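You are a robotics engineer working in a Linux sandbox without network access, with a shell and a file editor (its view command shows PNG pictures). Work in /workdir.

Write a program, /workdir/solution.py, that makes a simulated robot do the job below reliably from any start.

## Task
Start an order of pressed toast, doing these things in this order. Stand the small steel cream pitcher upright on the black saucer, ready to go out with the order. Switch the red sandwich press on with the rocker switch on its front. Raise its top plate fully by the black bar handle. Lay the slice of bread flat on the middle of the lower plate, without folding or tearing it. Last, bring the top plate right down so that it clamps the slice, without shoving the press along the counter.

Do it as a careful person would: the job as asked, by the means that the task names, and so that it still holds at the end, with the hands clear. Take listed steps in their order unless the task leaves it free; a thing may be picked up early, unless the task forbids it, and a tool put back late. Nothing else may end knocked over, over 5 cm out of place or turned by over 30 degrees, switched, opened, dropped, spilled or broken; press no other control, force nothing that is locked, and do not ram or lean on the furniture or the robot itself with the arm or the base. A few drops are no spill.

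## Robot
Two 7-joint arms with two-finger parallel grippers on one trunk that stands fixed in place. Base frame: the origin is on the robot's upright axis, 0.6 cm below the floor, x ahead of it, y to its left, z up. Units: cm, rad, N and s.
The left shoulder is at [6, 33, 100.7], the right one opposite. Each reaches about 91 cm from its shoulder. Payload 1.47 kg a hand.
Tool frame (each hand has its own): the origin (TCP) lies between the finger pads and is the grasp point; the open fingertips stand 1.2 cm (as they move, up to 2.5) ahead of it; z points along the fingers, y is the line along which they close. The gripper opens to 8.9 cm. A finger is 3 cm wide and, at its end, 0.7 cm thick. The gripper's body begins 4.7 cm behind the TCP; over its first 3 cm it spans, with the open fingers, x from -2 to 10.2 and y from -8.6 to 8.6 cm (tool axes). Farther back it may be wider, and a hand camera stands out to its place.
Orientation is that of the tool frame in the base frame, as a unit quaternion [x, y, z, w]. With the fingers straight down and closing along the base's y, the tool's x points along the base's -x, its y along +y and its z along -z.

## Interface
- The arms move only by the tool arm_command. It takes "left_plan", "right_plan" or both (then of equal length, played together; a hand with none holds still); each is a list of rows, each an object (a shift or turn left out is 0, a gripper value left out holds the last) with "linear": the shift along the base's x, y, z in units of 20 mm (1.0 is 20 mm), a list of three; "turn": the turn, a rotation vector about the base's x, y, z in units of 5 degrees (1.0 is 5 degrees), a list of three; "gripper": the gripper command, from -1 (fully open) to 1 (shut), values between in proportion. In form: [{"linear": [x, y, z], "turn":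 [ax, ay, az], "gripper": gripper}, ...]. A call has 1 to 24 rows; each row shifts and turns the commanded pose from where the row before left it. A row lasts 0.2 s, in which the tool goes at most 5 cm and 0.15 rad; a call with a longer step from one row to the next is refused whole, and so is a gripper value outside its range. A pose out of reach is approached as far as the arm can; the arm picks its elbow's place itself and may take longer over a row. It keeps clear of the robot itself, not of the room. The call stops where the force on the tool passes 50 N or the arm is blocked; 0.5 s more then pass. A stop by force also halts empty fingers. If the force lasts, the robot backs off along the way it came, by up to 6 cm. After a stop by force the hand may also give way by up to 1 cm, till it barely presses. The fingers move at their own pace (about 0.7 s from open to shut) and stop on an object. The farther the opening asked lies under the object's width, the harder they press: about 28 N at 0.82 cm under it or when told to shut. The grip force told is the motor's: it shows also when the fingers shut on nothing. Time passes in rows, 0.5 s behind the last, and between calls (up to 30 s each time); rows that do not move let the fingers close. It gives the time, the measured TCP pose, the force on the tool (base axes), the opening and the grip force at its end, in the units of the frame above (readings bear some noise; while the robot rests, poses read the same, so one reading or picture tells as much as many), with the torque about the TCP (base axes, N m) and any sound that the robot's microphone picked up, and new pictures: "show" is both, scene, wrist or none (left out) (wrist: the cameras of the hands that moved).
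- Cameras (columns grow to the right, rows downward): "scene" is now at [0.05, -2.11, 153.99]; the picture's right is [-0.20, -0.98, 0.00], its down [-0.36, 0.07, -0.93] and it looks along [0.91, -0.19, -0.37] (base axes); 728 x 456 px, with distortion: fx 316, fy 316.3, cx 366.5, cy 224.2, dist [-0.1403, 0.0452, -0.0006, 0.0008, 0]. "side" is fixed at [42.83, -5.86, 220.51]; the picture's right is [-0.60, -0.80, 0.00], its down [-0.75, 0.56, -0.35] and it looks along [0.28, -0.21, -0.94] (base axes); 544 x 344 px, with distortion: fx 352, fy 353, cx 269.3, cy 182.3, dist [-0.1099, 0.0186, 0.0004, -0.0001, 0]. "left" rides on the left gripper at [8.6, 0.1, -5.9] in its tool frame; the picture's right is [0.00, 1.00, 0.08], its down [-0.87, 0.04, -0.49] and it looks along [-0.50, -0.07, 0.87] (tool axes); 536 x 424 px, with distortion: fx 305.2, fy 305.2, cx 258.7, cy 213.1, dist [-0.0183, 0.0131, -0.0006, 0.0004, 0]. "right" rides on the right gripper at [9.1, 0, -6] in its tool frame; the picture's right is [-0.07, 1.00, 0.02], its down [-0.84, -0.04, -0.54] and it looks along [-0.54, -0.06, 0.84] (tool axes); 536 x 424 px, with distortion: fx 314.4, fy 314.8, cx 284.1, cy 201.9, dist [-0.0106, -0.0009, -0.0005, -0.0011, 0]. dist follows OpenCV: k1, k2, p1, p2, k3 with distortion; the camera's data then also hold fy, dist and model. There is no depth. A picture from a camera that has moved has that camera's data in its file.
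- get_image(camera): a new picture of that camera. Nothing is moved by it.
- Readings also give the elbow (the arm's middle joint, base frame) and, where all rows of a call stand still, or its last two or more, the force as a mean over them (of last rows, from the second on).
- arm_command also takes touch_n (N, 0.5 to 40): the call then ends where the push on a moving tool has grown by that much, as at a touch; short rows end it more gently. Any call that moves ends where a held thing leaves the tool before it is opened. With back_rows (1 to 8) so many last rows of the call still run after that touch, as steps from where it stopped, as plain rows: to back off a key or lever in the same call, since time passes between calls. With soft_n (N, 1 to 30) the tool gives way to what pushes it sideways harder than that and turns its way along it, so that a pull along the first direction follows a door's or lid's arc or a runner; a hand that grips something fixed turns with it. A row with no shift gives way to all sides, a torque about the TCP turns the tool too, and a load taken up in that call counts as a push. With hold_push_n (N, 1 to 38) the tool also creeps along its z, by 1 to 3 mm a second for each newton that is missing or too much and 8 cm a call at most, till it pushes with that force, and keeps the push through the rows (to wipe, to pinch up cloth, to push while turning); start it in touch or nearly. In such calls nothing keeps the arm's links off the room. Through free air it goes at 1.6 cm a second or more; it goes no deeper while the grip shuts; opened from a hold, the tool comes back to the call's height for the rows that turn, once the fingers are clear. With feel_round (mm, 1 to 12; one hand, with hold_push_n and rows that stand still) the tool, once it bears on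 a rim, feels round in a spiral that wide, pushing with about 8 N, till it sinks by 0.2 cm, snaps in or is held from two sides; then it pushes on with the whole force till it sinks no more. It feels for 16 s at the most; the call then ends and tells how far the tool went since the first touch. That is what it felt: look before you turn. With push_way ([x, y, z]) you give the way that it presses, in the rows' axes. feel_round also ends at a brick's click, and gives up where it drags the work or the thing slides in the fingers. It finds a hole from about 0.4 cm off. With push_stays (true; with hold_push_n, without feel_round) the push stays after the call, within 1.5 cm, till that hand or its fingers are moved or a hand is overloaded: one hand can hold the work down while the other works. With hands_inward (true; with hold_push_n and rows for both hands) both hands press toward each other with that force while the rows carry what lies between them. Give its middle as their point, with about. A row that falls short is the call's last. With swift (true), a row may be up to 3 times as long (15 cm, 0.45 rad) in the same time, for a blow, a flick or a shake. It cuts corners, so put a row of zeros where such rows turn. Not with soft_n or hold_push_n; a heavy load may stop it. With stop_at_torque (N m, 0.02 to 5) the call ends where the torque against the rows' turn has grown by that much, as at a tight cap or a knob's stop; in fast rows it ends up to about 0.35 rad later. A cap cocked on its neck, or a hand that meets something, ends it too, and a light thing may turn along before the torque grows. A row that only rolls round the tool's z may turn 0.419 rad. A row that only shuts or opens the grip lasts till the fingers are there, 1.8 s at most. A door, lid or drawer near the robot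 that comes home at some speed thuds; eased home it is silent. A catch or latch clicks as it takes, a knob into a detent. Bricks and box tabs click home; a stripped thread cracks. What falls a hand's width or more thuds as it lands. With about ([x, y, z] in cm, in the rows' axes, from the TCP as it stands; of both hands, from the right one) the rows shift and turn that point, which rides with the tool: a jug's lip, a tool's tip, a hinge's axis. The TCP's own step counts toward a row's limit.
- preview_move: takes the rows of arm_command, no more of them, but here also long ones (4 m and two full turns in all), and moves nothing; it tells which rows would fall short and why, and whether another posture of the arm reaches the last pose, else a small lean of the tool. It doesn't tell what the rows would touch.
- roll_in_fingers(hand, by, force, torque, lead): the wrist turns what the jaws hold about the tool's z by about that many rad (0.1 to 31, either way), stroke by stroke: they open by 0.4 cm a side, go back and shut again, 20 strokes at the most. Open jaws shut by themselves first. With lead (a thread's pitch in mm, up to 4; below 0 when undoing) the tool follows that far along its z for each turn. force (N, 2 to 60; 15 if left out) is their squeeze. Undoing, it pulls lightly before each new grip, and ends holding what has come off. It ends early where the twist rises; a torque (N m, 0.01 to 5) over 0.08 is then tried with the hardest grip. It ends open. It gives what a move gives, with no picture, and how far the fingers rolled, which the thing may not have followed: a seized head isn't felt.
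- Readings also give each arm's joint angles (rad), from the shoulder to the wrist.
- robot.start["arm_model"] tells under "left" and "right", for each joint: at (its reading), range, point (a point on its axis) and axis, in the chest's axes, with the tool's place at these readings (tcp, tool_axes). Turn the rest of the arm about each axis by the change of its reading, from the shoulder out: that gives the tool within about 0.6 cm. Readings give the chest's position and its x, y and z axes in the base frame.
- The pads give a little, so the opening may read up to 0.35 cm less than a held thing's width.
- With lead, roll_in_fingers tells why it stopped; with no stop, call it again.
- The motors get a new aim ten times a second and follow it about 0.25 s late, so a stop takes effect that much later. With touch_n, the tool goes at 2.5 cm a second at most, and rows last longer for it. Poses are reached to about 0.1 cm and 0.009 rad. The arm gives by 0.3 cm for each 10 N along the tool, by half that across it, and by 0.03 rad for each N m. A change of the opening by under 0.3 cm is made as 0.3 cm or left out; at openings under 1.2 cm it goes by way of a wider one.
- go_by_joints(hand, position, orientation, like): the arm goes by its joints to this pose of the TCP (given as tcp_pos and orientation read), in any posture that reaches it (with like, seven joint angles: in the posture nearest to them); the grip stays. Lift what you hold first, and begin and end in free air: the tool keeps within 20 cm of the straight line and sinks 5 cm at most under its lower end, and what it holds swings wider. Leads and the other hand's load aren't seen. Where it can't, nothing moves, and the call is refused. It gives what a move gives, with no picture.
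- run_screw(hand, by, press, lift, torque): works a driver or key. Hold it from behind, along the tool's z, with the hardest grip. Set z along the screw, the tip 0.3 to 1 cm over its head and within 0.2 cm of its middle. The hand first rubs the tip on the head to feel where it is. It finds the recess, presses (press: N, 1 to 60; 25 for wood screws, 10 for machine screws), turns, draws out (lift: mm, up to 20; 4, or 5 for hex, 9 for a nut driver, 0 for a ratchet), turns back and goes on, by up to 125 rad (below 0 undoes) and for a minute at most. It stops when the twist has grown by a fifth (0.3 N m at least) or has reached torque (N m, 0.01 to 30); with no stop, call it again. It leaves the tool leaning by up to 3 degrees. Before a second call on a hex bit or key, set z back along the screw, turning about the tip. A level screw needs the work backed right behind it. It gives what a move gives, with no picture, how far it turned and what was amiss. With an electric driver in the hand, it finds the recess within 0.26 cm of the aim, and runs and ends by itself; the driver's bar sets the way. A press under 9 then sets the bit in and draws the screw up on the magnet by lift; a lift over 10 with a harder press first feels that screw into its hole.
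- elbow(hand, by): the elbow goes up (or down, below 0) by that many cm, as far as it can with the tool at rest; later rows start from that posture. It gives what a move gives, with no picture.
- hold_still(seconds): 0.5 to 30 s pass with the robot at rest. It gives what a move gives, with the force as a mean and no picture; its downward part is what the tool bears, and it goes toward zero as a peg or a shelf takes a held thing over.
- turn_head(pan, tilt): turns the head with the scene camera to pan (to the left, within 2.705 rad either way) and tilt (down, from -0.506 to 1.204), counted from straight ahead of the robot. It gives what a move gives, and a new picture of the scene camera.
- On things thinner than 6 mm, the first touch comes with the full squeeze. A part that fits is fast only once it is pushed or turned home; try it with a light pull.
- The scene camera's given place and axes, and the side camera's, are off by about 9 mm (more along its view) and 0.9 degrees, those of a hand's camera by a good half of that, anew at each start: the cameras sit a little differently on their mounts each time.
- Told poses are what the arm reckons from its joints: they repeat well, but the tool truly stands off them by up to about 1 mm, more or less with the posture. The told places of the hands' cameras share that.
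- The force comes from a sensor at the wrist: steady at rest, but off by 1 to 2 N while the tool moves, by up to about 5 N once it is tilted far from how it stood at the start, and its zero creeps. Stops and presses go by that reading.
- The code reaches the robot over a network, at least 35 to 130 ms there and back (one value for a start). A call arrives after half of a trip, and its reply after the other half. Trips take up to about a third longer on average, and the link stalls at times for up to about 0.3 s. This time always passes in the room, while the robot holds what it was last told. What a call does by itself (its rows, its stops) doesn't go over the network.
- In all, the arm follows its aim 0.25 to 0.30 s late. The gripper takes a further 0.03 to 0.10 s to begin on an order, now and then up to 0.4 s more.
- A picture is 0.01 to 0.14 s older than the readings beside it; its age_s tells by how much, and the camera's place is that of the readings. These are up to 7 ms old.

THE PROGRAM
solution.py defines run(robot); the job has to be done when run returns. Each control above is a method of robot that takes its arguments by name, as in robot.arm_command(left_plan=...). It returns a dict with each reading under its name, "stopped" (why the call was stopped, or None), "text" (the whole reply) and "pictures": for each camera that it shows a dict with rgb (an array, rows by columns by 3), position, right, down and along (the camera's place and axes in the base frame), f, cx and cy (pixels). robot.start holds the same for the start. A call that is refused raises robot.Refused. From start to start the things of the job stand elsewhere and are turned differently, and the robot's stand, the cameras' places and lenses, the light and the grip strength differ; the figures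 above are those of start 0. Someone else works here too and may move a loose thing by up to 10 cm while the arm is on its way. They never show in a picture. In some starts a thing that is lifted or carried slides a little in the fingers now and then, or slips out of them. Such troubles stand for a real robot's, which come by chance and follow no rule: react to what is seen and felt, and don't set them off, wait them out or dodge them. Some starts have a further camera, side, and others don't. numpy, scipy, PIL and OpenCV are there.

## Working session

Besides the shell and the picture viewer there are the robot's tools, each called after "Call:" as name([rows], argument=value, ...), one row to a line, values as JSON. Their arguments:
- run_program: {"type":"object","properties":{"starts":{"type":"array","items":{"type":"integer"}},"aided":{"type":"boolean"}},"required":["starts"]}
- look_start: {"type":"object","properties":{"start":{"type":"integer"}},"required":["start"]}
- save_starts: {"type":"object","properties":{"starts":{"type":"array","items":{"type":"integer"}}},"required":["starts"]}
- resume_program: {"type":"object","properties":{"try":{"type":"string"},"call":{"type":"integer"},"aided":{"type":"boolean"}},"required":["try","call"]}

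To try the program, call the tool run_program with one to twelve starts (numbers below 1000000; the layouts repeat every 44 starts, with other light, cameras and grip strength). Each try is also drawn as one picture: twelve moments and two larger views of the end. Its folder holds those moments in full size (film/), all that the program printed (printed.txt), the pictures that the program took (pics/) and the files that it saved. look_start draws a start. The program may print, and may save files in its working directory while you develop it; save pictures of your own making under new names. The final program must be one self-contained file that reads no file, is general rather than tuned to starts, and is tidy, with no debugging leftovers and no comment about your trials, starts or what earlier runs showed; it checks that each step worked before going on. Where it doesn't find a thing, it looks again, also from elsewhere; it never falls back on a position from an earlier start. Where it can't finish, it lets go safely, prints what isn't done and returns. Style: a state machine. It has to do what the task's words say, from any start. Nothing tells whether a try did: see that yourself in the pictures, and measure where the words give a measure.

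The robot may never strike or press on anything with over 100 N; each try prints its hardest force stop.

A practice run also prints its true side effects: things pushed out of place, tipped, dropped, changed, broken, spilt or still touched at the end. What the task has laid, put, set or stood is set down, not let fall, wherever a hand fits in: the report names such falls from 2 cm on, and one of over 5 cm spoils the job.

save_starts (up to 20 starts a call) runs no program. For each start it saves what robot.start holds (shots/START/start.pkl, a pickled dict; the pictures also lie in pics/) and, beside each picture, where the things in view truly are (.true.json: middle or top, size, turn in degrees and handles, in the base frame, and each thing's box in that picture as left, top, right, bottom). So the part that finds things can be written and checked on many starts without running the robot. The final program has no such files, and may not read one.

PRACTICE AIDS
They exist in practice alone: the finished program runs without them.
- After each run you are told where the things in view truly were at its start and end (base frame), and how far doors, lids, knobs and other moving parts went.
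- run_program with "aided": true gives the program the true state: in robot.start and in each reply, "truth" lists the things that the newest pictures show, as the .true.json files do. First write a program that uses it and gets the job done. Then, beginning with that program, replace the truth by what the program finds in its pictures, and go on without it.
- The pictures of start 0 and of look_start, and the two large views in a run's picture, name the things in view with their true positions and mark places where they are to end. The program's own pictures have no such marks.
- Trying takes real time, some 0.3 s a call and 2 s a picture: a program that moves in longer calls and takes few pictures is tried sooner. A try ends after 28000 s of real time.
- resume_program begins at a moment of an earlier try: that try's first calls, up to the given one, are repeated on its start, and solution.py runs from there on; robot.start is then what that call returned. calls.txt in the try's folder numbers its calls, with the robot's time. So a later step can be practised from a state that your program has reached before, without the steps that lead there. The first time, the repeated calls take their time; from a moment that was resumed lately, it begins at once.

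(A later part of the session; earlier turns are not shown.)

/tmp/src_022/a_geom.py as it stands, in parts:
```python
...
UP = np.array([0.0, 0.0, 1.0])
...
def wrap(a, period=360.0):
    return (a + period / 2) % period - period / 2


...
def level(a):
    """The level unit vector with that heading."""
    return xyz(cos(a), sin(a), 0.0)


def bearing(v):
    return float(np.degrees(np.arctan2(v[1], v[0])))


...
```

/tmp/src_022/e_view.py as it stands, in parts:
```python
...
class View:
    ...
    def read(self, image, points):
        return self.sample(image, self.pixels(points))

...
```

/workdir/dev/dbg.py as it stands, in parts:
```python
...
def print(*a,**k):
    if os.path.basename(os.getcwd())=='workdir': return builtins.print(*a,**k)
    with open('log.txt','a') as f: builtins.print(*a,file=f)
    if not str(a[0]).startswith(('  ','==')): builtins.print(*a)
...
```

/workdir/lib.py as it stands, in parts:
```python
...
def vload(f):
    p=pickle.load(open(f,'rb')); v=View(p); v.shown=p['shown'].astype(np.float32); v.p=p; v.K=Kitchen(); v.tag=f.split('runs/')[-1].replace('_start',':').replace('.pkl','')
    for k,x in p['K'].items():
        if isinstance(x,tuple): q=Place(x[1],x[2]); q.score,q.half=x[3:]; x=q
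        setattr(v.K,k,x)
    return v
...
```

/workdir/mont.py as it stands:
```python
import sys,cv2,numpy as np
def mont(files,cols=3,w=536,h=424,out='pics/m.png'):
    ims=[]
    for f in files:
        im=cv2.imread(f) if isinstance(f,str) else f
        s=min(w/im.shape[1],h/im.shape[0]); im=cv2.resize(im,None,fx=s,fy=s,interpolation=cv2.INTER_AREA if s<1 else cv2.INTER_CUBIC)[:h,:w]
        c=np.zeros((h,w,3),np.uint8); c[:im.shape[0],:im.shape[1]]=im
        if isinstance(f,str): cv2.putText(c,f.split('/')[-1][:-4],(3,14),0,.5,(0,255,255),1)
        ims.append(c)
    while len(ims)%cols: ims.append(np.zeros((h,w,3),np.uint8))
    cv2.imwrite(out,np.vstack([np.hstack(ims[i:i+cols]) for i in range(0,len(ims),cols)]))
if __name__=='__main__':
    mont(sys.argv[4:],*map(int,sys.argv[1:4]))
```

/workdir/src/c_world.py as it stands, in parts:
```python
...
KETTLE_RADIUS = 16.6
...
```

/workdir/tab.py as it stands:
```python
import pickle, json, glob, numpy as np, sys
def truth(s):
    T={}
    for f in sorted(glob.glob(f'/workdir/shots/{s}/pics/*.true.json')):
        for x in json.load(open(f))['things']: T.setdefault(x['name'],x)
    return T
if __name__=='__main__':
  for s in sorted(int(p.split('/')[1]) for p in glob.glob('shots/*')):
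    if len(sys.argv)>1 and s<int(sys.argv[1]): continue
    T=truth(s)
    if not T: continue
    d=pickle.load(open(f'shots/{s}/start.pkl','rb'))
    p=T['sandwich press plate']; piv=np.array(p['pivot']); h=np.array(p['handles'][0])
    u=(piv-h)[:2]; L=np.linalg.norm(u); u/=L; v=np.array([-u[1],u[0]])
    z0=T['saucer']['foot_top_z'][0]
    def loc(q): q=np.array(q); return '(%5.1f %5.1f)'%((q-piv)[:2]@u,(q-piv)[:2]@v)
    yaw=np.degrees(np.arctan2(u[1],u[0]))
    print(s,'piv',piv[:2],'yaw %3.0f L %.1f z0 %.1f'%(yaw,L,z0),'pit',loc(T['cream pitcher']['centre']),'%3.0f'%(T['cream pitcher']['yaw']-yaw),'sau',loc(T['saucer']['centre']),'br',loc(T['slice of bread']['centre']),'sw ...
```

View /workdir/pics/m.png

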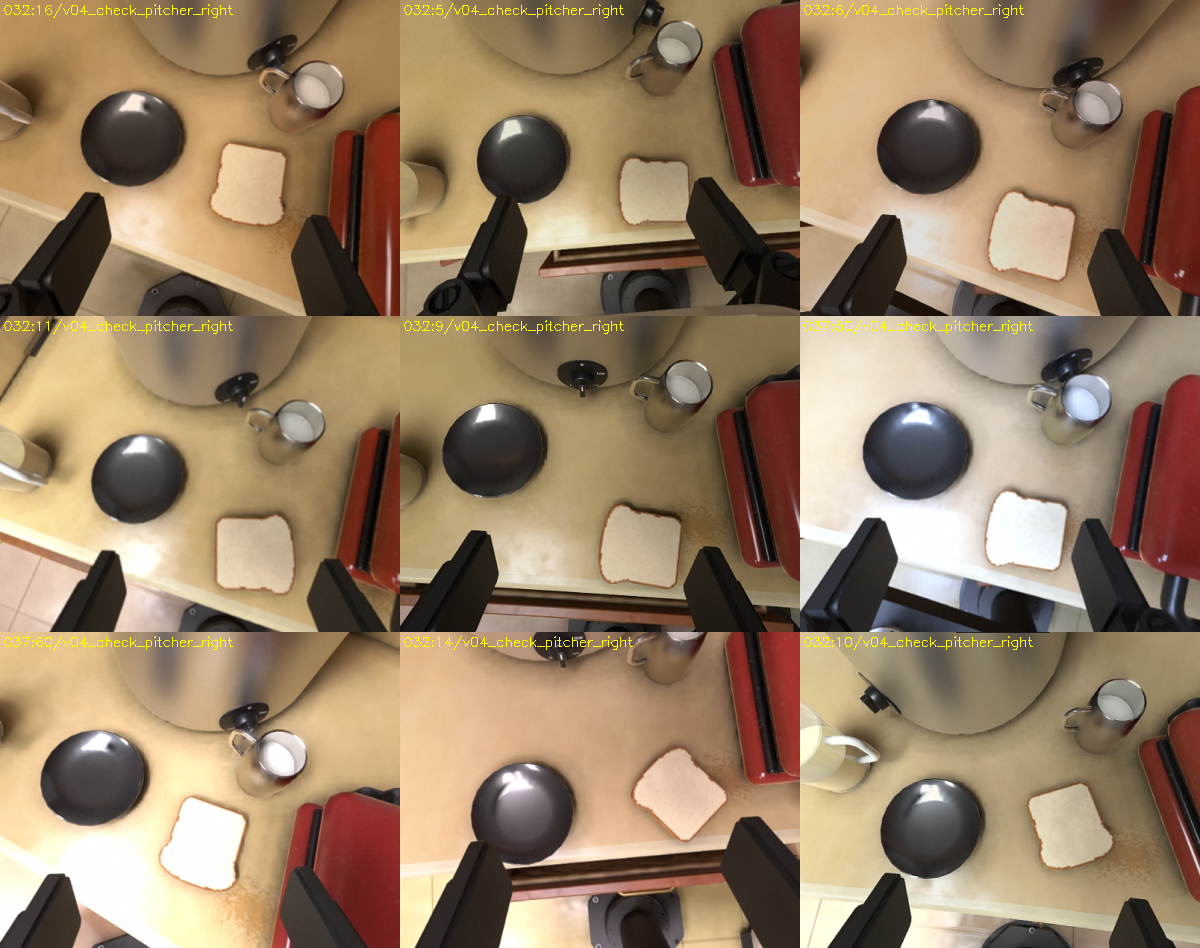

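```bash
cd /workdir && export OMP_NUM_THREADS=1 OPENBLAS_NUM_THREADS=1; cat > t21.py <<'E'
from lib import *
def find_dial(view, kettle):
    headings = bearing(view.at - kettle.at) + np.arange(-80, 81)
    shade = view.read(view.dark, kettle.at + (KETTLE_RADIUS + 0.3) * level(headings)[:, None] + np.arange(4, 7, 0.5)[:, None] * UP)
    shade = ndimage.uniform_filter1d(np.nan_to_num(shade - np.ma.median(np.ma.masked_invalid(shade))).mean(1), 13)
    return headings[shade.argmax()], shade.max()
for d in sorted(glob.glob('runs/03[247]_*')+glob.glob('runs/029*')):
    o=[]
    T=vload(sorted(glob.glob(d+'/v*'))[-1]).p['truth']
    if 'soup kettle heat dial' not in T: print(d,'nodial'); continue
    t=bearing(np.array(T['soup kettle heat dial']['axis']))
    K=vload(sorted(glob.glob(d+'/v*check_pitcher*'))[0]).K
    for f in sorted(glob.glob(d+'/v02*')+glob.glob(d+'/v*_pitcher*'))[:5]:
        v=vload(f); h,c=find_dial(v,K.kettle); o.append('%s %4.0f %.2f'%(f.split('/')[-1][4:7],wrap(h-t),c))
    print(d[5:].ljust(12),' | '.join(o))
E
python3 t21.py
```

```text
029_start0   ali    7 0.88 | che    4 0.94 | mov    3 0.65 | mov   -2 0.96 | che   -4 0.51
029_start16  ali   -5 1.00 | che   -1 1.05 | mov    4 0.78 | mov  -42 0.24 | che  -46 0.01
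029_start2   ali   10 0.92 | che   15 0.27 | mov  110 0.11 | mov  100 0.02 | che   23 0.04
029_start3   ali    9 1.14 | che    1 1.04 | mov   91 0.09 | mov  -63 0.00 | che  -71 0.00
029_start4   ali  -12 0.99 | che    1 1.28 | mov   70 0.01 | mov  -86 0.00 | che  -73 0.00
029_start57  ali    4 1.13 | che   -1 1.01 | mov   85 0.76 | mov   -6 0.93 | che  -91 0.00
029_start6   ali   -8 0.93 | che   -2 1.15 | mov    4 1.12 | mov  -43 0.23 | che   -6 0.88
029_start7   ali  113 0.19 | che   95 0.10 | mov  138 0.75 | mov  -39 0.00 | che   59 0.00
032_start10  ali   -4 1.07 | che   -0 0.86 | mov  135 0.41 | mov    2 0.93 | che    9 0.20
032_start11  ali   -2 0.96 | che    1 1.12 | mov   57 0.70 | mov  -11 0.58 | che   -2 0.98
032_start12  ali    5 0.93 | che    0 1.14 | mov   81 0.29 | mov  -89 0.00 | che  -77 0.00
032_start14  ali    4 1.05 | che    1 0.99 | che   -0 1.06 | che   -0 1.07 | che    2 1.08
032_start16  ali   -4 1.06 | che   -1 1.04 | mov    4 0.94 | mov   -4 0.78 | che  -45 0.01
032_start18  ali    1 1.11 | che   -3 1.11 | mov  100 0.23 | mov   -1 0.94 | che   -2 1.17
032_start5   ali   30 0.87 | che   -1 0.92 | mov    6 0.52 | mov  -72 0.09 | che  -64 0.00
032_start6   ali   65 0.87 | che   -2 1.15 | mov    5 1.13 | mov  -42 0.24 | che   -4 0.89
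032_start8   ali    0 0.68 | che    4 0.82 | mov  114 0.02 | mov   50 0.01 | che  -36 0.00
032_start9   ali   -3 1.01 | che    0 0.96 | mov   60 0.08 | mov  -31 0.06 | che   -1 1.21
034_start1   ali   -3 0.91 | che   -2 1.14 | mov  100 0.13 | mov    5 0.99 | che  -71 0.00
runs/034_start13 nodial
034_start15  ali   -2 1.17 | che   -4 1.05 | mov   84 0.07 | mov   55 0.01 | che  -51 0.00
034_start17  ali   -3 1.21 | che   -0 1.23 | mov   86 0.09 | mov  -64 0.00 | che  -74 0.00
034_start19  ali   -6 1.03 | che   15 0.24 | mov    9 0.00 | mov  -36 0.00 | che  -24 0.00
034_start44  ali   -2 1.02 | che    1 1.19 | mov    1 0.79 | mov    1 1.17 | che    0 1.19
034_start47  ali    7 1.08 | che    1 1.06 | mov   87 0.04 | mov   22 0.00 | che    5 0.84
034_start51  ali  153 1.02 | che  134 0.94 | mov  132 1.03 | mov  -40 0.00 | che  -31 0.00
034_start54  ali  131 0.53 | che   -1 0.90 | mov  142 0.95 | mov    4 0.93 | che    6 0.58
034_start62  ali   -0 1.10 | che   -0 1.05 | mov  100 0.75 | mov   -0 0.96 | che   -0 1.18
037_start10  ali   -3 1.02 | che   -0 0.86 | mov  135 0.45 | mov    4 0.87 | che   81 0.12
037_start13  ali    3 1.07 | che    2 1.10 | mov    3 0.86 | mov   -4 1.02 | che   -3 0.04
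037_start18  ali    3 1.11 | che   -3 1.10 | mov   99 0.32 | mov   -1 0.92 | che   -1 1.16
037_start44  ali   -3 1.01 | che    1 1.14 | mov    1 0.84 | mov    1 1.14 | che    1 1.29
037_start46  ali  151 1.03 | che    4 0.90 | mov  141 0.08 | mov   98 0.00 | che  -24 0.00
037_start48  ali   -1 1.13 | che   -1 1.23 | mov   68 0.11 | mov  -86 0.00 | che    6 0.52
037_start50  ali   64 0.66 | che   -2 1.05 | mov    0 0.67 | che   -3 1.13 | mov   -0 0.69
037_start60  ali   -1 0.68 | che    1 1.09 | mov    5 1.02 | mov   -3 0.80 | che   -9 0.90
```

```bash
cd /workdir && export OMP_NUM_THREADS=1 OPENBLAS_NUM_THREADS=1; sed -n 330,700p src/h_job.py
```

```text
        if body.opening(hand) > 5.8:
            body.glide(hand, body.shifted(hand, -(CARRIED + 0.5) * UP), step=0.2, touch_n=3)
        return height - body.pose(hand)[0][2]

    def land_on_saucer(self, hand, back):
        """Follows the saucer if it shows elsewhere, and sets the pitcher down; tells whether it stands on the saucer."""
        kitchen, body, saucer = self.kitchen, self.body, self.kitchen.saucer
        view = self.eyes.hand(hand, empty=False)
        view.hide(saucer.at + (CARRIED + np.array([2.5, 5, 7.5]))[:, None] * UP, [4.2] * 3)
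        seen = self.find_saucer(view, around(saucer, 11, 0.8))
        found('saucer',seen) #DBG
        there = seen.score > 0.15 and apart(seen, saucer) < 1.0
        if seen.score > 0.3 and not there:
            kitchen.saucer, shift = seen, seen.at - saucer.at
            poses = [body.shifted(hand, way)[0] for way in (shift, shift - CARRIED * UP, shift - CARRIED * UP + back)]
            if not body.can_go(hand, poses, [(PITCHER_FREE, kitchen.solids(without=("pitcher", "ear")), ())] * 4):
                return False
            body.move(hand, poses[:1], step=1.2)
        sunk=self.set_down(hand); print('   sunk',round(sunk-(CARRIED - SAUCER_FLOOR),2)) #DBG
        return sunk < CARRIED - SAUCER_FLOOR / 2 or there #DBG
        return self.set_down(hand) < CARRIED - SAUCER_FLOOR / 2 or there

    def check_hold(self, hand, least, most):
        if not least < self.body.opening(hand) < most:
            raise Trouble("the fingers do not hold what they should")

    def reach_to_push(self, spots, heading, watched=None):
        """Readies the corner of a fingertip to push the press toward that heading, at the first of
        these spots if it can; gives the hand and its poses."""
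        press, solids, ways = self.kitchen.press, self.kitchen.solids(), []
        inward = level(heading)
        screens = {name: solids[name] for name in ("bar", "right stay", "left stay", "top plate")}
        for spot, aside, pitch, roll in itertools.product(spots, range(-60, 61, 10), range(15, 61, 5), range(-120, 121, 15)):
            axes = tool_frame(heading + aside, pitch, roll)
            tips = SHUT_TIPS @ axes.T
            second, first = np.argsort(tips @ inward)[-2:]
            touching = press.world(spot) - tips[first]
            away = touching - inward - 7 * axes[:, 2]
            if (tips[first] - tips[second]) @ inward > 0.3 and (
                    watched is None or in_sight(away + axes @ HAND_CAMERA, press.world(watched), screens)):
                poses = [(away, axes), (touching - inward, axes), (touching + 0.2 * inward, axes)]
                ways.append((np.linalg.norm(spot - spots[0]), poses, (aside, pitch, roll)))
        return self.body.choose(ways, [(0, solids, ())] + [(0, solids, ("press", "top plate"))] * 2)[:2]

    def switch_on(self):
        """Touches the lower half of the rocker, and pushes it a little deeper each time till the lamp is lit."""
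        body = self.body
        press = self.kitchen.press = self.measure_press()
        hand, (away, near, _) = self.reach_to_push([ROCKER], press.yaw, LAMP)
        for depth in (0.3, 0.5, 0.8, None):
            if lamp_is_lit(self.eyes.hand(hand), press):
                self.done = 2
                return self.check_raised
            if depth is None:
                raise Trouble("the lamp does not light")
            try:
                body.move(hand, [near], step=0.5, touch_n=5)
                self.touch(hand, press.axes[:, 0], 1.9, 0.1)
                body.glide(hand, body.shifted(hand, depth * press.axes[:, 0]), step=0.1)
                print('   pushed',depth,body.force(hand)@press.axes,(body.pose(hand)[0]-near[0])@press.axes) #DBG
                body.move(hand, [near])
            finally:
                body.glide(hand, [away])

    def check_raised(self):
        kitchen = self.kitchen
        self.see_plate()
        kitchen.press = self.measure_press()
        print('   headroom',kitchen.headroom().round(1),'overreach',self.overreach(0).round(1)) #DBG
        if not kitchen.raised and kitchen.headroom() < 2.5 and self.visits[self.shift_press] < 3:
            kitchen.counter.at = find_tray(self.look_at(kitchen.counter.world((38, 8, 0)), 40), kitchen.counter)
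            print('   headroom',kitchen.headroom().round(1),'knob',kitchen.counter.local(D['T'].get('oat ring knob',{}).get('pivot',UP))) #DBG
            if kitchen.headroom() < 0.1:
                return self.shift_press
        if not kitchen.raised and self.overreach(0) > 0.25 and self.visits[self.draw_press] < 2:
            return self.draw_press
        if kitchen.raised < FULLY_RAISED:
            return self.raise_plate
        self.done = 3
        return self.check_slice

    def shift_press(self):
        """Where the top plate would strike the dispenser, the press's back is first eased aside by the little
        that frees it. Under that load the hand lags behind its aim, so it goes by its readings."""
        body, press = self.body, self.kitchen.press
        left, far = press.axes[:, 1], min(0.4 - self.kitchen.headroom(), 2.5) / 1.2
        hand, (away, near, _) = self.reach_to_push(RIGHT_FLANK, press.yaw + 90)
        try:
            body.move(hand, [near], step=0.5, touch_n=5)
            self.touch(hand, left, 2.2)
            touched = body.pose(hand)[0]
            while (body.pose(hand)[0] - touched) @ left < far:
                if np.linalg.norm(body.force(hand)) > 30:
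                    raise Trouble("the press does not give")
                body.move(hand, body.shifted(hand, 0.2 * left), lag=3.5)
                print('   ease',far,(body.pose(hand)[0]-touched)@press.axes,body.force(hand)@press.axes) #DBG
        finally:
            body.glide(hand, [near, away], step=1.5)
        return self.check_raised

    def raised_bar(self):
        return self.kitchen.press.world(swung(BAR + xyz(0, BAR_SIDES, 0), FULLY_RAISED))

    def overreach(self, nearer):
        """By how much the raised bar would be beyond both hands' reach, were the press that much nearer."""
        bar = self.raised_bar() - nearer * self.kitchen.press.axes[:, 0]
        return min(np.linalg.norm(bar - arm.shoulder, axis=1).min() for arm in self.body.arms.values()) - BAR_REACH

    def draw_press(self):
        """Where the bar could not be fetched down again, the press is first drawn nearer by the little that is lacking."""
        body, nearer = self.body, min(np.arange(0.3, 3.1, 0.1), key=lambda nearer: abs(self.overreach(nearer)))
        with self.holding_bar(0, sides=(0,)) as (hand, _):
            body.move(hand, body.shifted(hand, -(nearer + GIVE_IN_PULL) * self.kitchen.press.axes[:, 0]), step=0.2, touch_n=30)
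            print('   drawn',nearer,body.force(hand)) #DBG
        return self.check_raised

    def bar_ways(self, end, sides=BAR_SIDES):
        """Ways to take the bar and to bring the top plate to that angle, and their stages."""
        solids, angles, ways = self.kitchen.solids, np.linspace(self.kitchen.raised, end, 5), []
        easy = itertools.product(sides, (20, 35, 50), (-15, 0, 10, 25, 40), (90, -90), (0, -15, 15, -35, 35), (0.5, 1.4))
        stretched = itertools.product(sides, (20,), (-15, -8, -2), (90, -90), range(-48, 49, 6), (1.9, 2.3))
        for style in itertools.chain(easy, stretched):
            side, low, high, _, skew, short = style
            grasp = functools.partial(by_bar, self.kitchen.press, *style)
            poses = [grasp(angle) for angle in angles]
            before, after = [(position - 6 * axes[:, 2], axes) for position, axes in (poses[0], poses[-1])]
            ways.append(((low - high + abs(skew) + 3 * abs(side)) / 100 + 2 * short, [before, *poses, after], grasp))
        return ways, ([(BAR_FREE, solids(), ()), (BAR_FREE, solids(), ("bar",))]
                      + [(BAR_CAGED, solids(max(a, b)), ("bar",)) for a, b in zip(angles, angles[1:])]
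                      + [(BAR_FREE, solids(end), ("bar",))])

    @contextlib.contextmanager
    def holding_bar(self, end, sides=BAR_SIDES):
        """Takes the bar in a grasp that can bring the top plate to that angle; afterwards lets go and draws back."""
        body = self.body
        hand, poses, grasp = body.choose(*self.bar_ways(end, sides))
        try:
            body.move(hand, poses[1:2], step=0.5, touch_n=6)
            body.grip(hand, BAR_HELD)
            self.check_hold(hand, 1.95, 2.7)
            yield hand, grasp
        finally:
            body.grip(hand, BAR_FREE)
            body.glide(hand, body.shifted(hand, -6 * body.aim[hand][1][:, 2]), step=1.2)

    def bar_angle(self, hand, grasp):
        return min(np.arange(0, 100.5, 0.5), key=lambda angle: np.linalg.norm(grasp(angle)[0] - self.body.aim[hand][0]))

    def swing(self, hand, grasp, end):
        """Low down the plate's weight keeps the bar on the lower finger, and the grip is loose; higher up the
        bar is held, and pressed lightly toward the hinge so that the press stays on its feet."""
        body = self.body
        now = self.bar_angle(hand, grasp)
        stops = np.unique(np.clip((0, HELD_ABOVE, STRETCHED_ABOVE, FULLY_RAISED), *sorted((now, end))))[::1 if now < end else -1]
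        for a, b in zip(stops, stops[1:]):
            body.grip(hand, BAR_HELD if max(a, b) > HELD_ABOVE else BAR_CAGED)
            push = {}
            if HELD_ABOVE < max(a, b) <= STRETCHED_ABOVE:
                self.check_hold(hand, 1.95, 2.7)
                push = {"hold_push_n": 1.5, "push_way": [0, 0, -1]}
            body.move(hand, map(grasp, np.linspace(a, b, int(abs(b - a) / 2.5) + 2)[1:]), **push)
            peek(self,hand,'arc'); print('   arc',a,b,D['T'].get('sandwich press plate',{}).get('now'),body.force(hand)@self.kitchen.press.axes,body.aim[hand][0]-grasp(b)[0]) #DBG

    def swing_plate(self, end):
        """Swings the top plate to that angle. Should that fail where the plate would fall, it is eased down before letting go."""
        with self.holding_bar(end) as (hand, grasp):
            try:
                self.swing(hand, grasp, end)
            except Trouble:
                now = self.bar_angle(hand, grasp)
                if min(now, end) < BALANCED + 8:
                    self.body.grip(hand, BAR_CAGED)
                    self.body.glide(hand, map(grasp, np.linspace(now, RESTING, int(now / 2.5) + 2)), touch_n=15)
                raise
        self.kitchen.raised = FULLY_RAISED * (end > BALANCED)

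    def raise_plate(self):
        """Past its balance the plate leans back onto its stop, should the arm not reach all the way with ease."""
        self.swing_plate(min(98, 96 - 2 * self.overreach(0)))
        return self.check_raised

    def check_slice(self):
        """Measures the slice from above; it has to lie spread out in the middle of the lower plate."""
        kitchen = self.kitchen
        if kitchen.bread.score < SLICE_SEEN:
            kitchen.bread = self.seek("slice", self.find_bread, SLICE_SEEN)
        view = self.look_at(kitchen.bread.at, 26)
        if self.over_plate(kitchen.bread.at):
            press = self.find_press_again(view, True)
            found('press',press) #DBG
            kitchen.press = press if press.score > 0.55 else self.measure_press()
        bread = kitchen.bread = self.find_bread(view, around(kitchen.bread, 11, 0.9))
        found('slice',bread) #DBG
        if bread.score < SLICE_SEEN:
            raise Trouble("the hand's camera does not find the slice")
        if not self.over_plate(bread.at):
            return self.lay_slice if self.overhangs(bread) else self.slide_to_edge
        if apart(bread, Place(kitchen.press.world(PLATE))) > 1.6:
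            return self.centre_slice
        if bread.half.min() < 4.3:
            raise Trouble("the slice does not lie spread out")
        self.done = 4
        return self.lower_plate

    def overhangs(self, bread):
        """Whether the slice lies square to the counter's edge, and far enough over it to be pinched."""
        counter = self.kitchen.counter
        return (abs(wrap(bread.yaw - counter.yaw, 90)) < 12 and bread.half.mean() - counter.local(bread.at)[0] > OVERHANG - 0.5
                and bool(self.body.plan(*self.carry_ways(bread))))

    def slide(self, goals, forward):
        """Slides the slice to one of these (cost, place) with two fingertips resting on it that far ahead of its middle."""
        kitchen, body, bread = self.kitchen, self.body, self.kitchen.bread
        solids, ways = kitchen.solids(), []

        def poses_for(start, goal, heading, pitch):
            spin = turn(UP, wrap(start.yaw - goal.yaw, 180))
            axes = tool_frame(heading, pitch)
            offset = forward + (BREAD_THICKNESS - 0.35 + 1.2 * cos(pitch)) * UP - lead(BREAD_PUSHED) * axes[:, 2]
            first, last = (start.at + spin @ offset, spin @ axes), (goal.at + offset, axes)
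            return [(first[0] - 12 * first[1][:, 2], first[1]), first, last, (last[0] - 12 * axes[:, 2], axes)]

        for (cost, goal), heading, pitch in itertools.product(goals, kitchen.counter.yaw + np.arange(-180, 180, 30), (90, 75, 60)):
            ways.append((cost + (90 - pitch) / 20 + abs(sin(heading - kitchen.counter.yaw)), poses_for(bread, goal, heading, pitch), (goal, heading, pitch)))
        hand, _, style = body.choose(ways, [(BREAD_PUSHED, solids, ("counter", "press"))] * 4)
        seen = self.find_bread(self.eyes.hand(hand), around(bread, 5, 0.8))
        found('slice',seen) #DBG
        if seen.score < SLICE_SEEN or apart(seen, bread) > 2.5 or abs(wrap(seen.yaw - bread.yaw, 90)) > 20:
            raise Trouble("the slice is not where it was")
        poses = poses_for(Place(seen.at, bread.yaw + wrap(seen.yaw - bread.yaw, 90)), *style)
        try:
            body.move(hand, [poses[0], (poses[1][0] + 1.5 * UP, poses[1][1])], step=2.5)
            body.glide(hand, poses[1:2], step=0.4, touch_n=5)
            body.move(hand, poses[2:3], step=1, swing=0.1)
            print('   slid',body.force(hand)) #DBG
        finally:
            body.glide(hand, body.shifted(hand, UP) + body.shifted(hand, poses[3][0] - poses[2][0]), step=2.5)
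        kitchen.bread = self.find_bread(self.eyes.hand(hand), around(style[0], 5, 0.8))
        found('slice',kitchen.bread) #DBG
        if kitchen.bread.score < SLICE_SEEN or apart(kitchen.bread, style[0]) > 1.5:
            raise Trouble("the slice did not follow the fingers")

    def gap_round(self, crust):
        """How near these points of the slice come to the things on the counter."""
        solids = self.kitchen.solids()
        return min(solids[name](crust).min() for name in ("press", "saucer", "kettle"))

    def carry_ways(self, bread):
        """Ways to pinch the slice where it overhangs the edge and to lay it on the plate, and their stages."""
        kitchen, counter = self.kitchen, self.kitchen.counter
        depth, along, _ = counter.local(bread.at)
        half = bread.half[int(abs(wrap(bread.yaw - counter.yaw, 180)) > 45)]
        solids, crust, ways = kitchen.solids(), bread.world(slab(UP, bread.half, 1.5)), []
        room = next(far for far in range(8) if far == 7 or self.gap_round(crust + (far + 2) * counter.axes[:, 0]) < 0)
        for aside, pitch, roll, turned, inward in itertools.product(range(-45, 46, 15), (20, 28), (90, -90), range(-75, 76, 15), {room, min(room, 3)}):
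            heading, laying = counter.yaw + aside, kitchen.press.yaw + turned
            ahead, onward = level(heading), level(laying)
            under, scooped = (0.1 + OVERHANG * sin(pitch)) * UP, 5.6 * sin(pitch) * (UP + 0.2 * ahead)
            tip = counter.world((-0.25 - 1.5 * abs(sin(aside)), along - 2.5 * sin(aside), 0))
            inside = tip + inward * counter.axes[:, 0]
            middle = (bread.at - tip) @ turn(UP, heading) + (0.1, 0, 0)
            free = middle[0] + half * (1 + 0.3 * abs(sin(2 * aside)))
            far_edge = kitchen.press.world(PLATE) - turn(UP, laying) @ middle + free * onward

            def lowered(slope, opening=BREAD_HELD, shift=0):
                return by_lower_tip(far_edge + free * (sin(slope) * UP - cos(slope) * onward) + shift,
                                    laying, np.interp(slope, (6, 68), (39, 55)), roll, opening)

            poses = [by_lower_tip(tip - 4 * ahead + 8 * UP, heading, 35, roll, BREAD_FREE),
                     by_lower_tip(tip - 4.5 * ahead - under, heading, pitch, roll, BREAD_FREE),
                     by_lower_tip(tip - under, heading, pitch, roll, BREAD_FREE),
                     by_lower_tip(tip + scooped, heading, pitch, roll, BREAD_FREE),
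                     by_lower_tip(tip + scooped, heading, pitch, roll, BREAD_HELD),
                     by_lower_tip(inside + 4 * UP, heading, 36, roll, BREAD_HELD),
                     by_lower_tip(inside + (free + 1.5) * UP + 5.5 * ahead, heading, 56, roll, BREAD_HELD),
                     by_lower_tip(inside + (free + 8) * UP + 8 * counter.axes[:, 0], heading, 56, roll, BREAD_HELD),
                     lowered(68, shift=2.5 * UP), lowered(68), lowered(48), lowered(27), lowered(6),
                     lowered(6, BREAD_LOOSE), lowered(6, BREAD_LOOSE, -3.5 * onward), lowered(6, BREAD_LOOSE, 8 * UP - 6.5 * onward)]
            ways.append(((aside / 25) ** 2 + (pitch - 20) / 12 + abs(turned - aside) / 150 - inward / 5, poses, (aside, pitch, roll, turned, inward)))
        return ways, ([(BREAD_FREE, solids, ("counter",))] * 4 + [(BREAD_HELD, solids, ("counter", "press"))] * 9
                      + [(BREAD_LOOSE, solids, ("press",))] * 3)

    def slide_to_edge(self):
        """The slice is too limp to be taken across; it is slid partly over the edge, to be taken by its faces."""
        kitchen, counter = self.kitchen, self.kitchen.counter
        bread, goals = kitchen.bread, []
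        for along, side in itertools.product((0, -3, 3, -6, 6), (0, 1)):
            goal = Place(counter.world((bread.half[side] - OVERHANG, counter.local(bread.at)[1] + along, 0)), counter.yaw + 90 * side)
            goal.half, spin = bread.half, wrap(goal.yaw - bread.yaw, 180)
            crusts = np.array([Place(bread.at + part * (goal.at - bread.at), bread.yaw + part * spin).world(slab(UP, bread.half, 1.5))
                               for part in np.linspace(0.2, 1, 9)])
            if abs(spin) < 60:
                goals.append((abs(along) / 20 + abs(spin) / 60 + 2 * np.exp(-self.gap_round(crusts)), goal))
        planned = ((cost + plan[0], goal) for cost, goal in sorted(goals, key=lambda g: g[0])
                   for plan in self.body.plan(*self.carry_ways(goal))[:1])
        self.slide(list(itertools.islice(planned, 3)), 1.0 * counter.axes[:, 0])
        return self.lay_slice

    def lay_slice(self):
        """Scoops the overhang up till it lies flat on the lower finger and pinches it, pushes the slice back
        from the edge, lifts it till it hangs, lands its far edge on the plate and lowers the rest."""
        kitchen, body = self.kitchen, self.body
        hand, poses, _ = body.choose(*self.carry_ways(kitchen.bread))
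        seen = self.find_bread(self.eyes.hand(hand), around(kitchen.bread, 4, 0.8))
        found('slice',seen) #DBG
        if seen.score < SLICE_SEEN or apart(seen, kitchen.bread) > 1.5:
            raise Trouble("the slice is not where it was")
        self.pinch(hand, poses[:5])
        for k, step in zip(range(5, 9), (1, 1, 2, 2)):
            stopped = body.glide(hand, [poses[k]], step=step, swing=0.07 * step)
            if k==6: peek(self,hand,'up') #DBG
            if stopped or body.squeeze(hand) < 0.3:
                self.put_slice_down(hand, poses[k - 1:4:-1] + [(poses[5][0] - 2.2 * UP, poses[5][1])])
                raise Trouble(stopped or "the slice is not between the fingers")
        self.put_slice_down(hand, poses[9:13])
        kitchen.bread.at = kitchen.press.world(PLATE)
        return self.check_slice

    def pinch(self, hand, poses):
        """Takes the overhang between the fingers, a little tighter each time till it is held."""
        body, (above, before, under, scooped, shut) = self.body, poses
        try:
            body.move(hand, [before], step=1.5)
            body.glide(hand, [under], step=0.5, touch_n=4)
            body.move(hand, [(under[0] + 2 * UP, under[1]), scooped], step=0.6)
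        except Trouble:
            body.glide(hand, [before, above], step=1)
            raise
        for opening in BREAD_HELD - np.array([0, 0.12, 0.24]):
            body.glide(hand, [shut], opening=BREAD_LOOSE)
            body.grip(hand, opening)
            body.grip(hand, opening)
            peek(self,hand,'shut') #DBG
            if body.squeeze(hand) > 1.4:
                return

    def put_slice_down(self, hand, poses):
        """Goes down through these poses, opens the upper finger, and draws the lower one out from under the slice."""
        body = self.body
        for pose in poses:
            if body.glide(hand, [pose], step=0.8):
                body.glide(hand, [pose], step=0.8, touch_n=5)
        _, closing, ahead = body.aim[hand][1].T
        back, upper = -level(bearing(ahead)), np.sign(closing[2]) * closing
        body.glide(hand, body.shifted(hand, (BREAD_LOOSE - BREAD_HELD) / 2 * upper), opening=BREAD_LOOSE)
        body.glide(hand, body.shifted(hand, 3.5 * back), step=0.6)
        body.glide(hand, body.shifted(hand, 3 * back + 8 * UP), step=2)

    def centre_slice(self):
        self.slide([(0, Place(self.kitchen.press.world(PLATE), self.kitchen.bread.yaw))], np.zeros(3))
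        return self.check_slice

    def lower_plate(self):
        self.swing_plate(RESTING)
        return self.check_lowered

    def check_lowered(self):
        self.see_plate()
        if self.kitchen.raised:
            self.kitchen.press = self.measure_press()
            return self.lower_plate
        self.done = 5
        return None


def run(robot):
    Job(robot).run()
```

```bash
cd /workdir && cat src/d_body.py; cat dry.py; head -40 src/a_geom.py
```

```text
# ---------------------------------------------------------------- planning and moving

class Trouble(Exception):
    """A step did not work out."""


class Body:
    """The robot: its readings, its moves, and the choice of hand and posture for them.

    One hand at most is busy; the other arm stands in its rest posture meanwhile."""

    def __init__(self, robot):
        self.robot = robot
        self.now = dict(robot.start)
        chest = np.array(self.now["chest position"])
        self.arms = {hand: Arm(self.now["arm_model"][hand], chest) for hand in HANDS}
        self.aim = {hand: self.pose(hand) for hand in HANDS}
        self.rest = {hand: self.joints(hand) for hand in HANDS}
        self.asked = dict.fromkeys(HANDS)
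        self.busy = None
        self.chosen, self.shunned = [], []

    def call(self, control, **arguments):
        reply = getattr(self.robot, control)(**arguments)
        self.now.update(reply)
        return reply

    def pose(self, hand):
        return np.array(self.now[hand + "_tcp_pos"]), Rotation.from_quat(self.now[hand + "_orientation"]).as_matrix()

    def joints(self, hand):
        return np.array(self.now[hand + "_joint angles"])

    def opening(self, hand):
        return float(np.clip(self.now[hand + "_opening"], 0, OPEN))

    def force(self, hand):
        return np.array(self.now[hand + "_wrist_force"])

    def squeeze(self, hand):
        return self.now[hand + "_grip_force"]

    def glide(self, hand, poses, step=3.0, swing=0.12, opening=None, lag=1.5, **options):
        """Goes through the poses in rows of at most that step and swing; tells why it stopped, if it did."""
        way = [self.aim[hand]]
        for pose in poses:
            way += between(way[-1], pose, step, swing)
        rows = [{"linear": ((b[0] - a[0]) / 2).tolist(), "turn": (np.degrees(rotvec(b[1] @ a[1].T)) / 5).tolist()}
                for a, b in zip(way, way[1:])]
        if opening not in (None, self.asked[hand]):
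            rows[0]["gripper"], self.asked[hand] = float(1 - 2 * opening / OPEN), opening
        for first in range(0, len(rows), 24):
            part = rows[first:first + 24]
            stopped = self.call("arm_command", **{hand + "_plan": part}, **options)["stopped"]
            if stopped:
                self.aim[hand], self.asked[hand] = self.pose(hand), None
                return stopped
        self.aim[hand] = way[-1]
        if np.linalg.norm(self.aim[hand][0] - self.pose(hand)[0]) > lag:
            self.aim[hand] = self.pose(hand)
            self.shunned += self.chosen
            return "the hand fell short"
        if "hold_push_n" in options:
            self.aim[hand] = (self.pose(hand)[0], way[-1][1])
        return None

    def move(self, hand, poses, **options):
        """A glide that has to get to its end."""
        stopped = self.glide(hand, poses, **options)
        if stopped:
            raise Trouble(stopped)

    def shifted(self, hand, shift):
        return [(self.aim[hand][0] + shift, self.aim[hand][1])]

    def grip(self, hand, opening):
        self.glide(hand, [self.aim[hand]], opening=opening)

    def own_parts(self, hand):
        """Distance functions of the trunk, the head and the other arm."""
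        other = HANDS[hand == "left"]
        centres = self.arms[other].balls(self.rest[other][None], OPEN)[0][0, HAND_BALLS:]
        tcp = self.arms[other].pose(self.rest[other][None])[0][0]
        shoulder, elbow, wrist = self.arms[other].shoulder, centres[4:6].mean(0), centres[11:13].mean(0)
        return {"mast": rod((-9, 0, 70), (-7, 0, 150), 5), "head": rod((-5, -3, 155), (-5, 3, 155), 10),
                "other column": rod(shoulder - 30 * UP, shoulder, 8), "other upper arm": rod(shoulder, elbow, 10),
                "other forearm": rod(elbow, wrist, 10), "other hand": rod(centres[13], tcp, 11)}

    def strain(self, hand, q, opening, solids, touched=()):
        """For each posture its least clearance, and a cost that grows near things and joint stops.

        The fingers are not held against the solids named in touched."""
        arm = self.arms[hand]
        centres, radii = arm.balls(q, opening)
        radii = radii + 1.0 * (np.arange(len(radii)) >= HAND_BALLS + 2)
        gaps = [(solid(centres) - radii)[:, FINGER_BALLS * (name in touched):].min(1)
                for name, solid in {**solids, **self.own_parts(hand)}.items()]
        outer = np.r_[0, 12, FINGER_BALLS:HAND_BALLS, HAND_BALLS + 11:len(radii)]
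        inner = np.arange(HAND_BALLS, HAND_BALLS + 4)
        apart = np.linalg.norm(centres[:, outer, None] - centres[:, None, inner], axis=-1)
        gaps.append((apart - radii[outer, None] - radii[inner]).min((1, 2)))
        gaps.append((rod(arm.shoulder - 30 * UP, arm.shoulder, 7.5)(centres[:, outer]) - radii[outer]).min(1))
        gaps = np.array(gaps)
        return gaps.min(0), 3 * np.exp(-np.maximum(gaps, -9)).sum(0) + 3 * np.exp(-arm.slack(q) / 0.15)

    def hand_room(self, hand, q, solids):
        """For each posture, how far the gripper is from the nearest thing."""
        centres, radii = self.arms[hand].balls(q, self.opening(hand))
        return np.min([(solid(centres) - radii)[:, :HAND_BALLS].min(1) for solid in solids.values()], 0)

    def plan(self, ways, stages, hands=HANDS):
        """Tries ways on the model arms; gives (cost, hand, first posture, way) for the clear ones, the best first.

        A way is (cost, poses, note). A stage is (opening, solids, touched) and holds on the
        stretch up to the pose of the same number."""
        if not ways:
            return []
        positions = np.array([[pose[0] for pose in way[1]] for way in ways])
        axes = np.array([[pose[1] for pose in way[1]] for way in ways])
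        liking = np.array([way[0] for way in ways], float)
        rough = np.zeros(len(ways))
        for k, (opening, solids, touched) in enumerate(stages):
            balls = hand_balls(opening)
            centres = positions[:, k, None] + balls[:, :3] @ axes[:, k].transpose(0, 2, 1)
            gaps = np.array([(solid(centres) - balls[:, 3])[:, FINGER_BALLS * (name in touched):].min(1)
                             for name, solid in solids.items()])
            rough = np.maximum(rough, np.where(gaps.min(0) > 0, 3 * np.exp(-np.abs(gaps)).sum(0), np.inf))
        found = []
        for hand in hands:
            reach = np.linalg.norm(positions - 24.7 * axes[..., 2] - self.arms[hand].shoulder, axis=-1).max(1)
            order = [k for k in np.argsort(rough + liking) if np.isfinite(rough[k]) and reach[k] < 72.5]
            for first in range(0, len(order), 40):
                batch = np.array(order[first:first + 40])
                if found and rough[batch[0]] + liking[batch[0]] > min(f[0] for f in found) - 0.2:
                    break
                postures = self.arms[hand].postures(positions[batch, 0], axes[batch, 0])
                found += [(cost + liking[batch[k]] + 0.5 * (self.busy not in (hand, None)), hand, q, ways[batch[k]])
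                          for cost, q, k in self.rehearse(hand, *postures, positions[batch], axes[batch], stages)]
        return sorted(found, key=lambda f: f[0])

    def choose(self, ways, stages, hands=HANDS):
        """Takes a hand to the first pose of the best way; gives the hand, the poses and the note."""
        opening, solids, _ = stages[0]
        for cost, hand, q, (_, poses, note) in self.plan(ways, stages, hands)[:12]:
            if self.busy != hand:
                self.park(solids)
                self.busy = hand
            if opening < self.opening(hand) - 0.3:
                self.grip(hand, opening)
            if self.travel(hand, q, solids, poses[0]) and (np.abs(q - self.joints(hand)).max() < 0.2
                                                           or self.can_go(hand, poses[1:], stages)):
                print('   chose',hand,round(cost,2),getattr(note,'args',[0,note])[1:],q.round(2)) #DBG
                self.chosen = [q]
                if opening > self.opening(hand) + 0.3:
                    self.grip(hand, opening)
                return hand, poses, note
        raise Trouble("no hand has a clear way")

    def park(self, solids):
        if self.busy and not self.travel(self.busy, self.rest[self.busy], solids):
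            raise Trouble("the arm has no clear way back")
        self.busy = None

    def settle(self, hand, solids, eye, sights):
        """Gives an arm a rest posture that keeps off the lines from the eye to these points, and takes it there."""
        arm = self.arms[hand]
        q = np.random.default_rng(0).uniform((-2, -1.4, -1, 1.3, 0, 0.4, 0), (2, 0.2, 1, 2.7, 0, 2.0, 0), (1500, 7))
        centres, radii = arm.balls(q, OPEN)
        aside = np.min([(rod(eye, sight, 0)(centres) - radii).min(1) for sight in sights], 0)
        room = self.hand_room(hand, q, solids)
        gap, strain = self.strain(hand, q, OPEN, solids)
        cost = (strain + 3 * np.exp(-aside / 8) + 3 * np.exp(-room / 5) + 5 * np.exp(-np.maximum(gap, -9) / 2.5)
                + np.exp(-(centres[..., 0].min(1) + 15) / 4) + 0.2 * np.linalg.norm(q - (0, -0.7, 0, 2, 0, 1.4, 0), axis=1))
        self.busy = hand
        for k in np.argsort(cost)[:6]:
            if self.travel(hand, q[k], solids):
                print('   rest',hand,cost[k].round(2),aside[k].round(1),gap[k].round(1),q[k].round(2)) #DBG
                self.rest[hand], self.busy = self.joints(hand), None
                return
        raise Trouble("the arm has no clear way to a rest")

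    def can_go(self, hand, poses, stages):
        """Whether the way through these poses is clear from the present posture."""
        positions, axes = (np.array([part]) for part in zip(self.aim[hand], *poses))
        return bool(self.rehearse(hand, self.joints(hand)[None], np.zeros(1, int), positions, axes, stages))

    def rehearse(self, hand, q, index, positions, axes, stages):
        """Runs the model arm from each posture along the way of its index; gives (cost, first posture, index)
        for the clear runs. Postures like one from which the hand has fallen short cost more."""
        arm, first, cost, slack = self.arms[hand], q, np.zeros(len(q)), np.full(len(q), np.inf)
        for k, stage in enumerate(stages):
            before = max(k - 1, 0)
            shift = positions[:, k] - positions[:, before]
            spin = rotvec(axes[:, k] @ axes[:, before].transpose(0, 2, 1))
            n = int(1 + max(np.linalg.norm(shift, axis=1).max() / 6, np.linalg.norm(spin, axis=1).max() / 0.25))
            for part in np.arange(1, n + 1) / n:
                if not len(q):
                    return []
                last = q
                q, rest = arm.follow(q, (positions[:, before] + part * shift)[index],
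                                     (Rotation.from_rotvec(part * spin).as_matrix() @ axes[:, before])[index])
                gap, strain = self.strain(hand, q, *stage)
                jump = np.abs(q - last).max(1)
                cost = np.maximum(cost, strain + 4 * np.maximum(jump - 0.3, 0))
                slack = np.minimum(slack, arm.slack(q))
                keep = (rest < 0.1) & (gap > 0) & (slack > 0.06)
                q, index, first, cost, slack = q[keep], index[keep], first[keep], cost[keep], slack[keep]
        cost += 0.04 * np.linalg.norm(first - self.joints(hand), axis=1) + 0.05 * np.abs(first[:, 4]) + 2 * np.exp(-slack / 0.25)
        cost += sum(2 * np.exp(-np.linalg.norm(first - shunned, axis=1)) for shunned in self.shunned)
        return list(zip(cost, first, index))

    def route(self, hand, goal, solids):
        """Postures, from the present one to the goal, between which the joints can go straight."""
        arm, start, opening = self.arms[hand], self.joints(hand), self.opening(hand)
        ends = self.strain(hand, np.array([start, goal]), opening, solids)[0]
        parts = np.linspace(0, 1, 22)[:, None]

        def clear(a, b):
            q = (a[:, None] + (b - a)[:, None] * parts).reshape(-1, 7)
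            need = np.minimum(*(gap - 0.3 + 2 * np.abs(q - end).max(1) for gap, end in zip(ends, (start, goal))))
            return (self.strain(hand, q, opening, solids)[0] > np.minimum(need, 1.5)).reshape(len(a), -1).all(1)

        if clear(start[None], goal[None])[0]:
            return [start, goal]
        random = np.random.default_rng(0)
        trees = [[[start]], [[goal]]]
        for spread in np.linspace(0.15, 0.6, 10):
            tips = [np.array([path[-1] for path in tree]) for tree in trees]
            a, b = (random.choice(tip, 70) for tip in tips)
            via = a + (b - a) * random.beta(0.6, 0.6, (70, 1)) + random.normal(0, spread, (70, 7))
            via = via[(arm.slack(via) > 0.1) & (self.strain(hand, via, opening, solids)[0] > 1.5)]
            if not len(via):
                continue
            nearest = [np.linalg.norm((via[:, None] - tip)[..., :6], axis=-1).argmin(1) for tip in tips]
            free = [clear(tip[near], via) for tip, near in zip(tips, nearest)]
            routes = [trees[0][nearest[0][k]] + [via[k]] + trees[1][nearest[1][k]][::-1]
                      for k in np.flatnonzero(free[0] & free[1])]
            if routes:
                rest, route = min(routes, key=lambda r: np.linalg.norm(np.diff(r, axis=0), axis=1).sum())[1:], [start]
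                while rest:
                    k = max(np.flatnonzero(clear(np.tile(route[-1], (len(rest), 1)), np.array(rest))), default=0)
                    route, rest = route + [rest[k]], rest[k + 1:]
                return route
            for tree, near, ok in zip(trees, nearest, free):
                tree += [tree[near[k]] + [via[k]] for k in np.flatnonzero(ok)]
        return None

    def travel(self, hand, goal, solids, pose=None):
        """Takes the arm to a posture, and tells whether it got there. Moves by the joints need free air,
        so the tool is led by rows over a first or last stretch that lies close to things."""
        arm, route = self.arms[hand], self.route(hand, goal, solids)
        if route is None:
            print('   no route',hand,goal.round(2)) #DBG
            return False
        way = np.vstack([np.linspace(a, b, 8 + 8 * int(np.abs((b - a) / [1, 1, 1, 1, 1, 1, 3]).max()), endpoint=False)
                         for a, b in zip(route, route[1:])] + [goal])
        poses = list(zip(*arm.pose(way)))
        poses[-1] = pose or poses[-1]
        free = self.hand_room(hand, way, solids) > 4.5
        first, last = np.r_[free[:3], True].argmax(), len(way) - 1 - np.r_[free[:-4:-1], True].argmax()
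        self.move(hand, poses[1:first + 1])
        for k in (*range(8, last, 8), last):
            try:
                stopped = self.call("go_by_joints", hand=hand, position=poses[k][0].tolist(), like=way[k].tolist(),
                                    orientation=Rotation.from_matrix(poses[k][1]).as_quat().tolist())["stopped"]
            except self.robot.Refused:
                print('   refused',first,k,last,len(way),self.hand_room(hand,way,solids)[max(k-8,0):k+1].round(1),way[k]) #DBG
                return False
            self.aim[hand] = self.pose(hand) if stopped else poses[k]
            if np.abs(way[k]-self.joints(hand)).max()>.3: print('   POSTURE',k,last,way[k],(way[k]-self.joints(hand)).round(2)) #DBG
            if stopped:
                raise Trouble(stopped)
        if np.abs(way[last] - self.joints(hand)).max() > 0.7:
            return False
        self.move(hand, poses[last + 1:])
        if np.abs(goal-self.joints(hand)).max()>.3: print('   LED off',(goal-self.joints(hand)).round(2)) #DBG
        return True
"""Dry run of the planning of all states on the known layouts."""
from lib import *
from fake import Fake
import os, multiprocessing, io, contextlib
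exec(open('/workdir/dev/dbg.py').read())
KK=pickle.load(open('/workdir/kitchens.pkl','rb'))
def one(s):
  out=io.StringIO()
  with contextlib.redirect_stdout(out):
    f=Fake(s); j=Job(f); K=j.kitchen; b=j.body
    for n,(at,yaw) in KK[s].items(): p=Place(at,yaw); p.score=1; setattr(K,n,p)
    K.bread.half=np.array([5.7,5.2]); eye=np.array(f.start['pictures']['scene']['position'])
    class Stop(Exception): pass
    ch=b.choose
    def choose(ways,stages,hands=HANDS):
        h,po,n=ch(ways,stages,hands); b.glide(h,po[1:] or po); j.note=n; raise Stop
    b.choose=choose
    def go(name,fn):
        t=time.process_time(); print(name,end='')
        try: fn()
        except Stop: pass
        except Trouble as e: print(' TROUBLE',e)
        if time.process_time()-t>8: print('   slow',round(time.process_time()-t))
    print('START',s,'counter yaw',round(K.counter.yaw),'robot',K.counter.local((0,0,0))[:2].round())
    for h in HANDS: go('settle',lambda:b.settle(h,K.solids(),eye,np.vstack([j.beside_press((0,61),(-35,56),30),j.raised_bar()])))
    only=os.environ.get('ONLY','')
    def go2(n,fn):
        if not only or n in only: go(n,fn)
    go2('look',j.measure_press); go2('feel',j.feel_counter); go2('pitch',j.check_pitcher); go2('pitch',j.move_pitcher)
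    K.pitcher=Place(K.saucer.at+.9*UP,K.pitcher.yaw); j.measure_press=lambda:K.press
    go2('switch',j.switch_on); print('headroom',K.headroom().round(1)); K.headroom()<float(os.environ.get("HR",3.5)) and go2('turn',j.shift_press); j.overreach(0)>0 and go2('draw',j.draw_press); K.press=Place(K.press.world((-max(0,j.overreach(0)-.15)*1.06,0,0)),K.press.yaw); go2('raise',j.raise_plate); K.raised=100; go2('slide',j.slide_to_edge)
    if not callable(getattr(j,'note',len)) and isinstance(j.note[0],Place): K.bread=j.note[0]; go2('lay',j.lay_slice)
    K.bread=Place(K.press.world(PLATE)); K.bread.score=1; go2('check',j.check_slice); go2('lower',j.lower_plate); go('park\n',lambda:b.park(K.solids()))
if __name__=='__main__':
    with multiprocessing.Pool(os.cpu_count()) as p:
        for o in p.imap(one,[int(a) for a in sys.argv[1:]] or sorted(KK)): print(o.replace('np.float64','').replace('   chose',''),end='')
"""Starts an order of pressed toast.

A state machine stands the cream pitcher on the saucer, switches the sandwich
press on, raises its top plate, lays the slice of bread on the lower plate and
brings the top plate down. Things are found with the head camera, measured with
the hand cameras and by touch, and every move is first tried on a model of the
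arms and of what stands around them. Lengths are in cm and forces in N; angles
of tools and things are in degrees, those of joints in rad.
"""
import collections
import contextlib
import functools
import itertools

import cv2
import numpy as np
from scipy import ndimage
from scipy.spatial.transform import Rotation

# ---------------------------------------------------------------- geometry

UP = np.array([0.0, 0.0, 1.0])
HANDS = ("left", "right")
OPEN = 8.89


def unit(v):
    v = np.asarray(v, float)
    return v / (np.linalg.norm(v, axis=-1, keepdims=True) + 1e-12)


def sin(a):
    return np.sin(np.radians(a))


def cos(a):
    return np.cos(np.radians(a))


def wrap(a, period=360.0):
```

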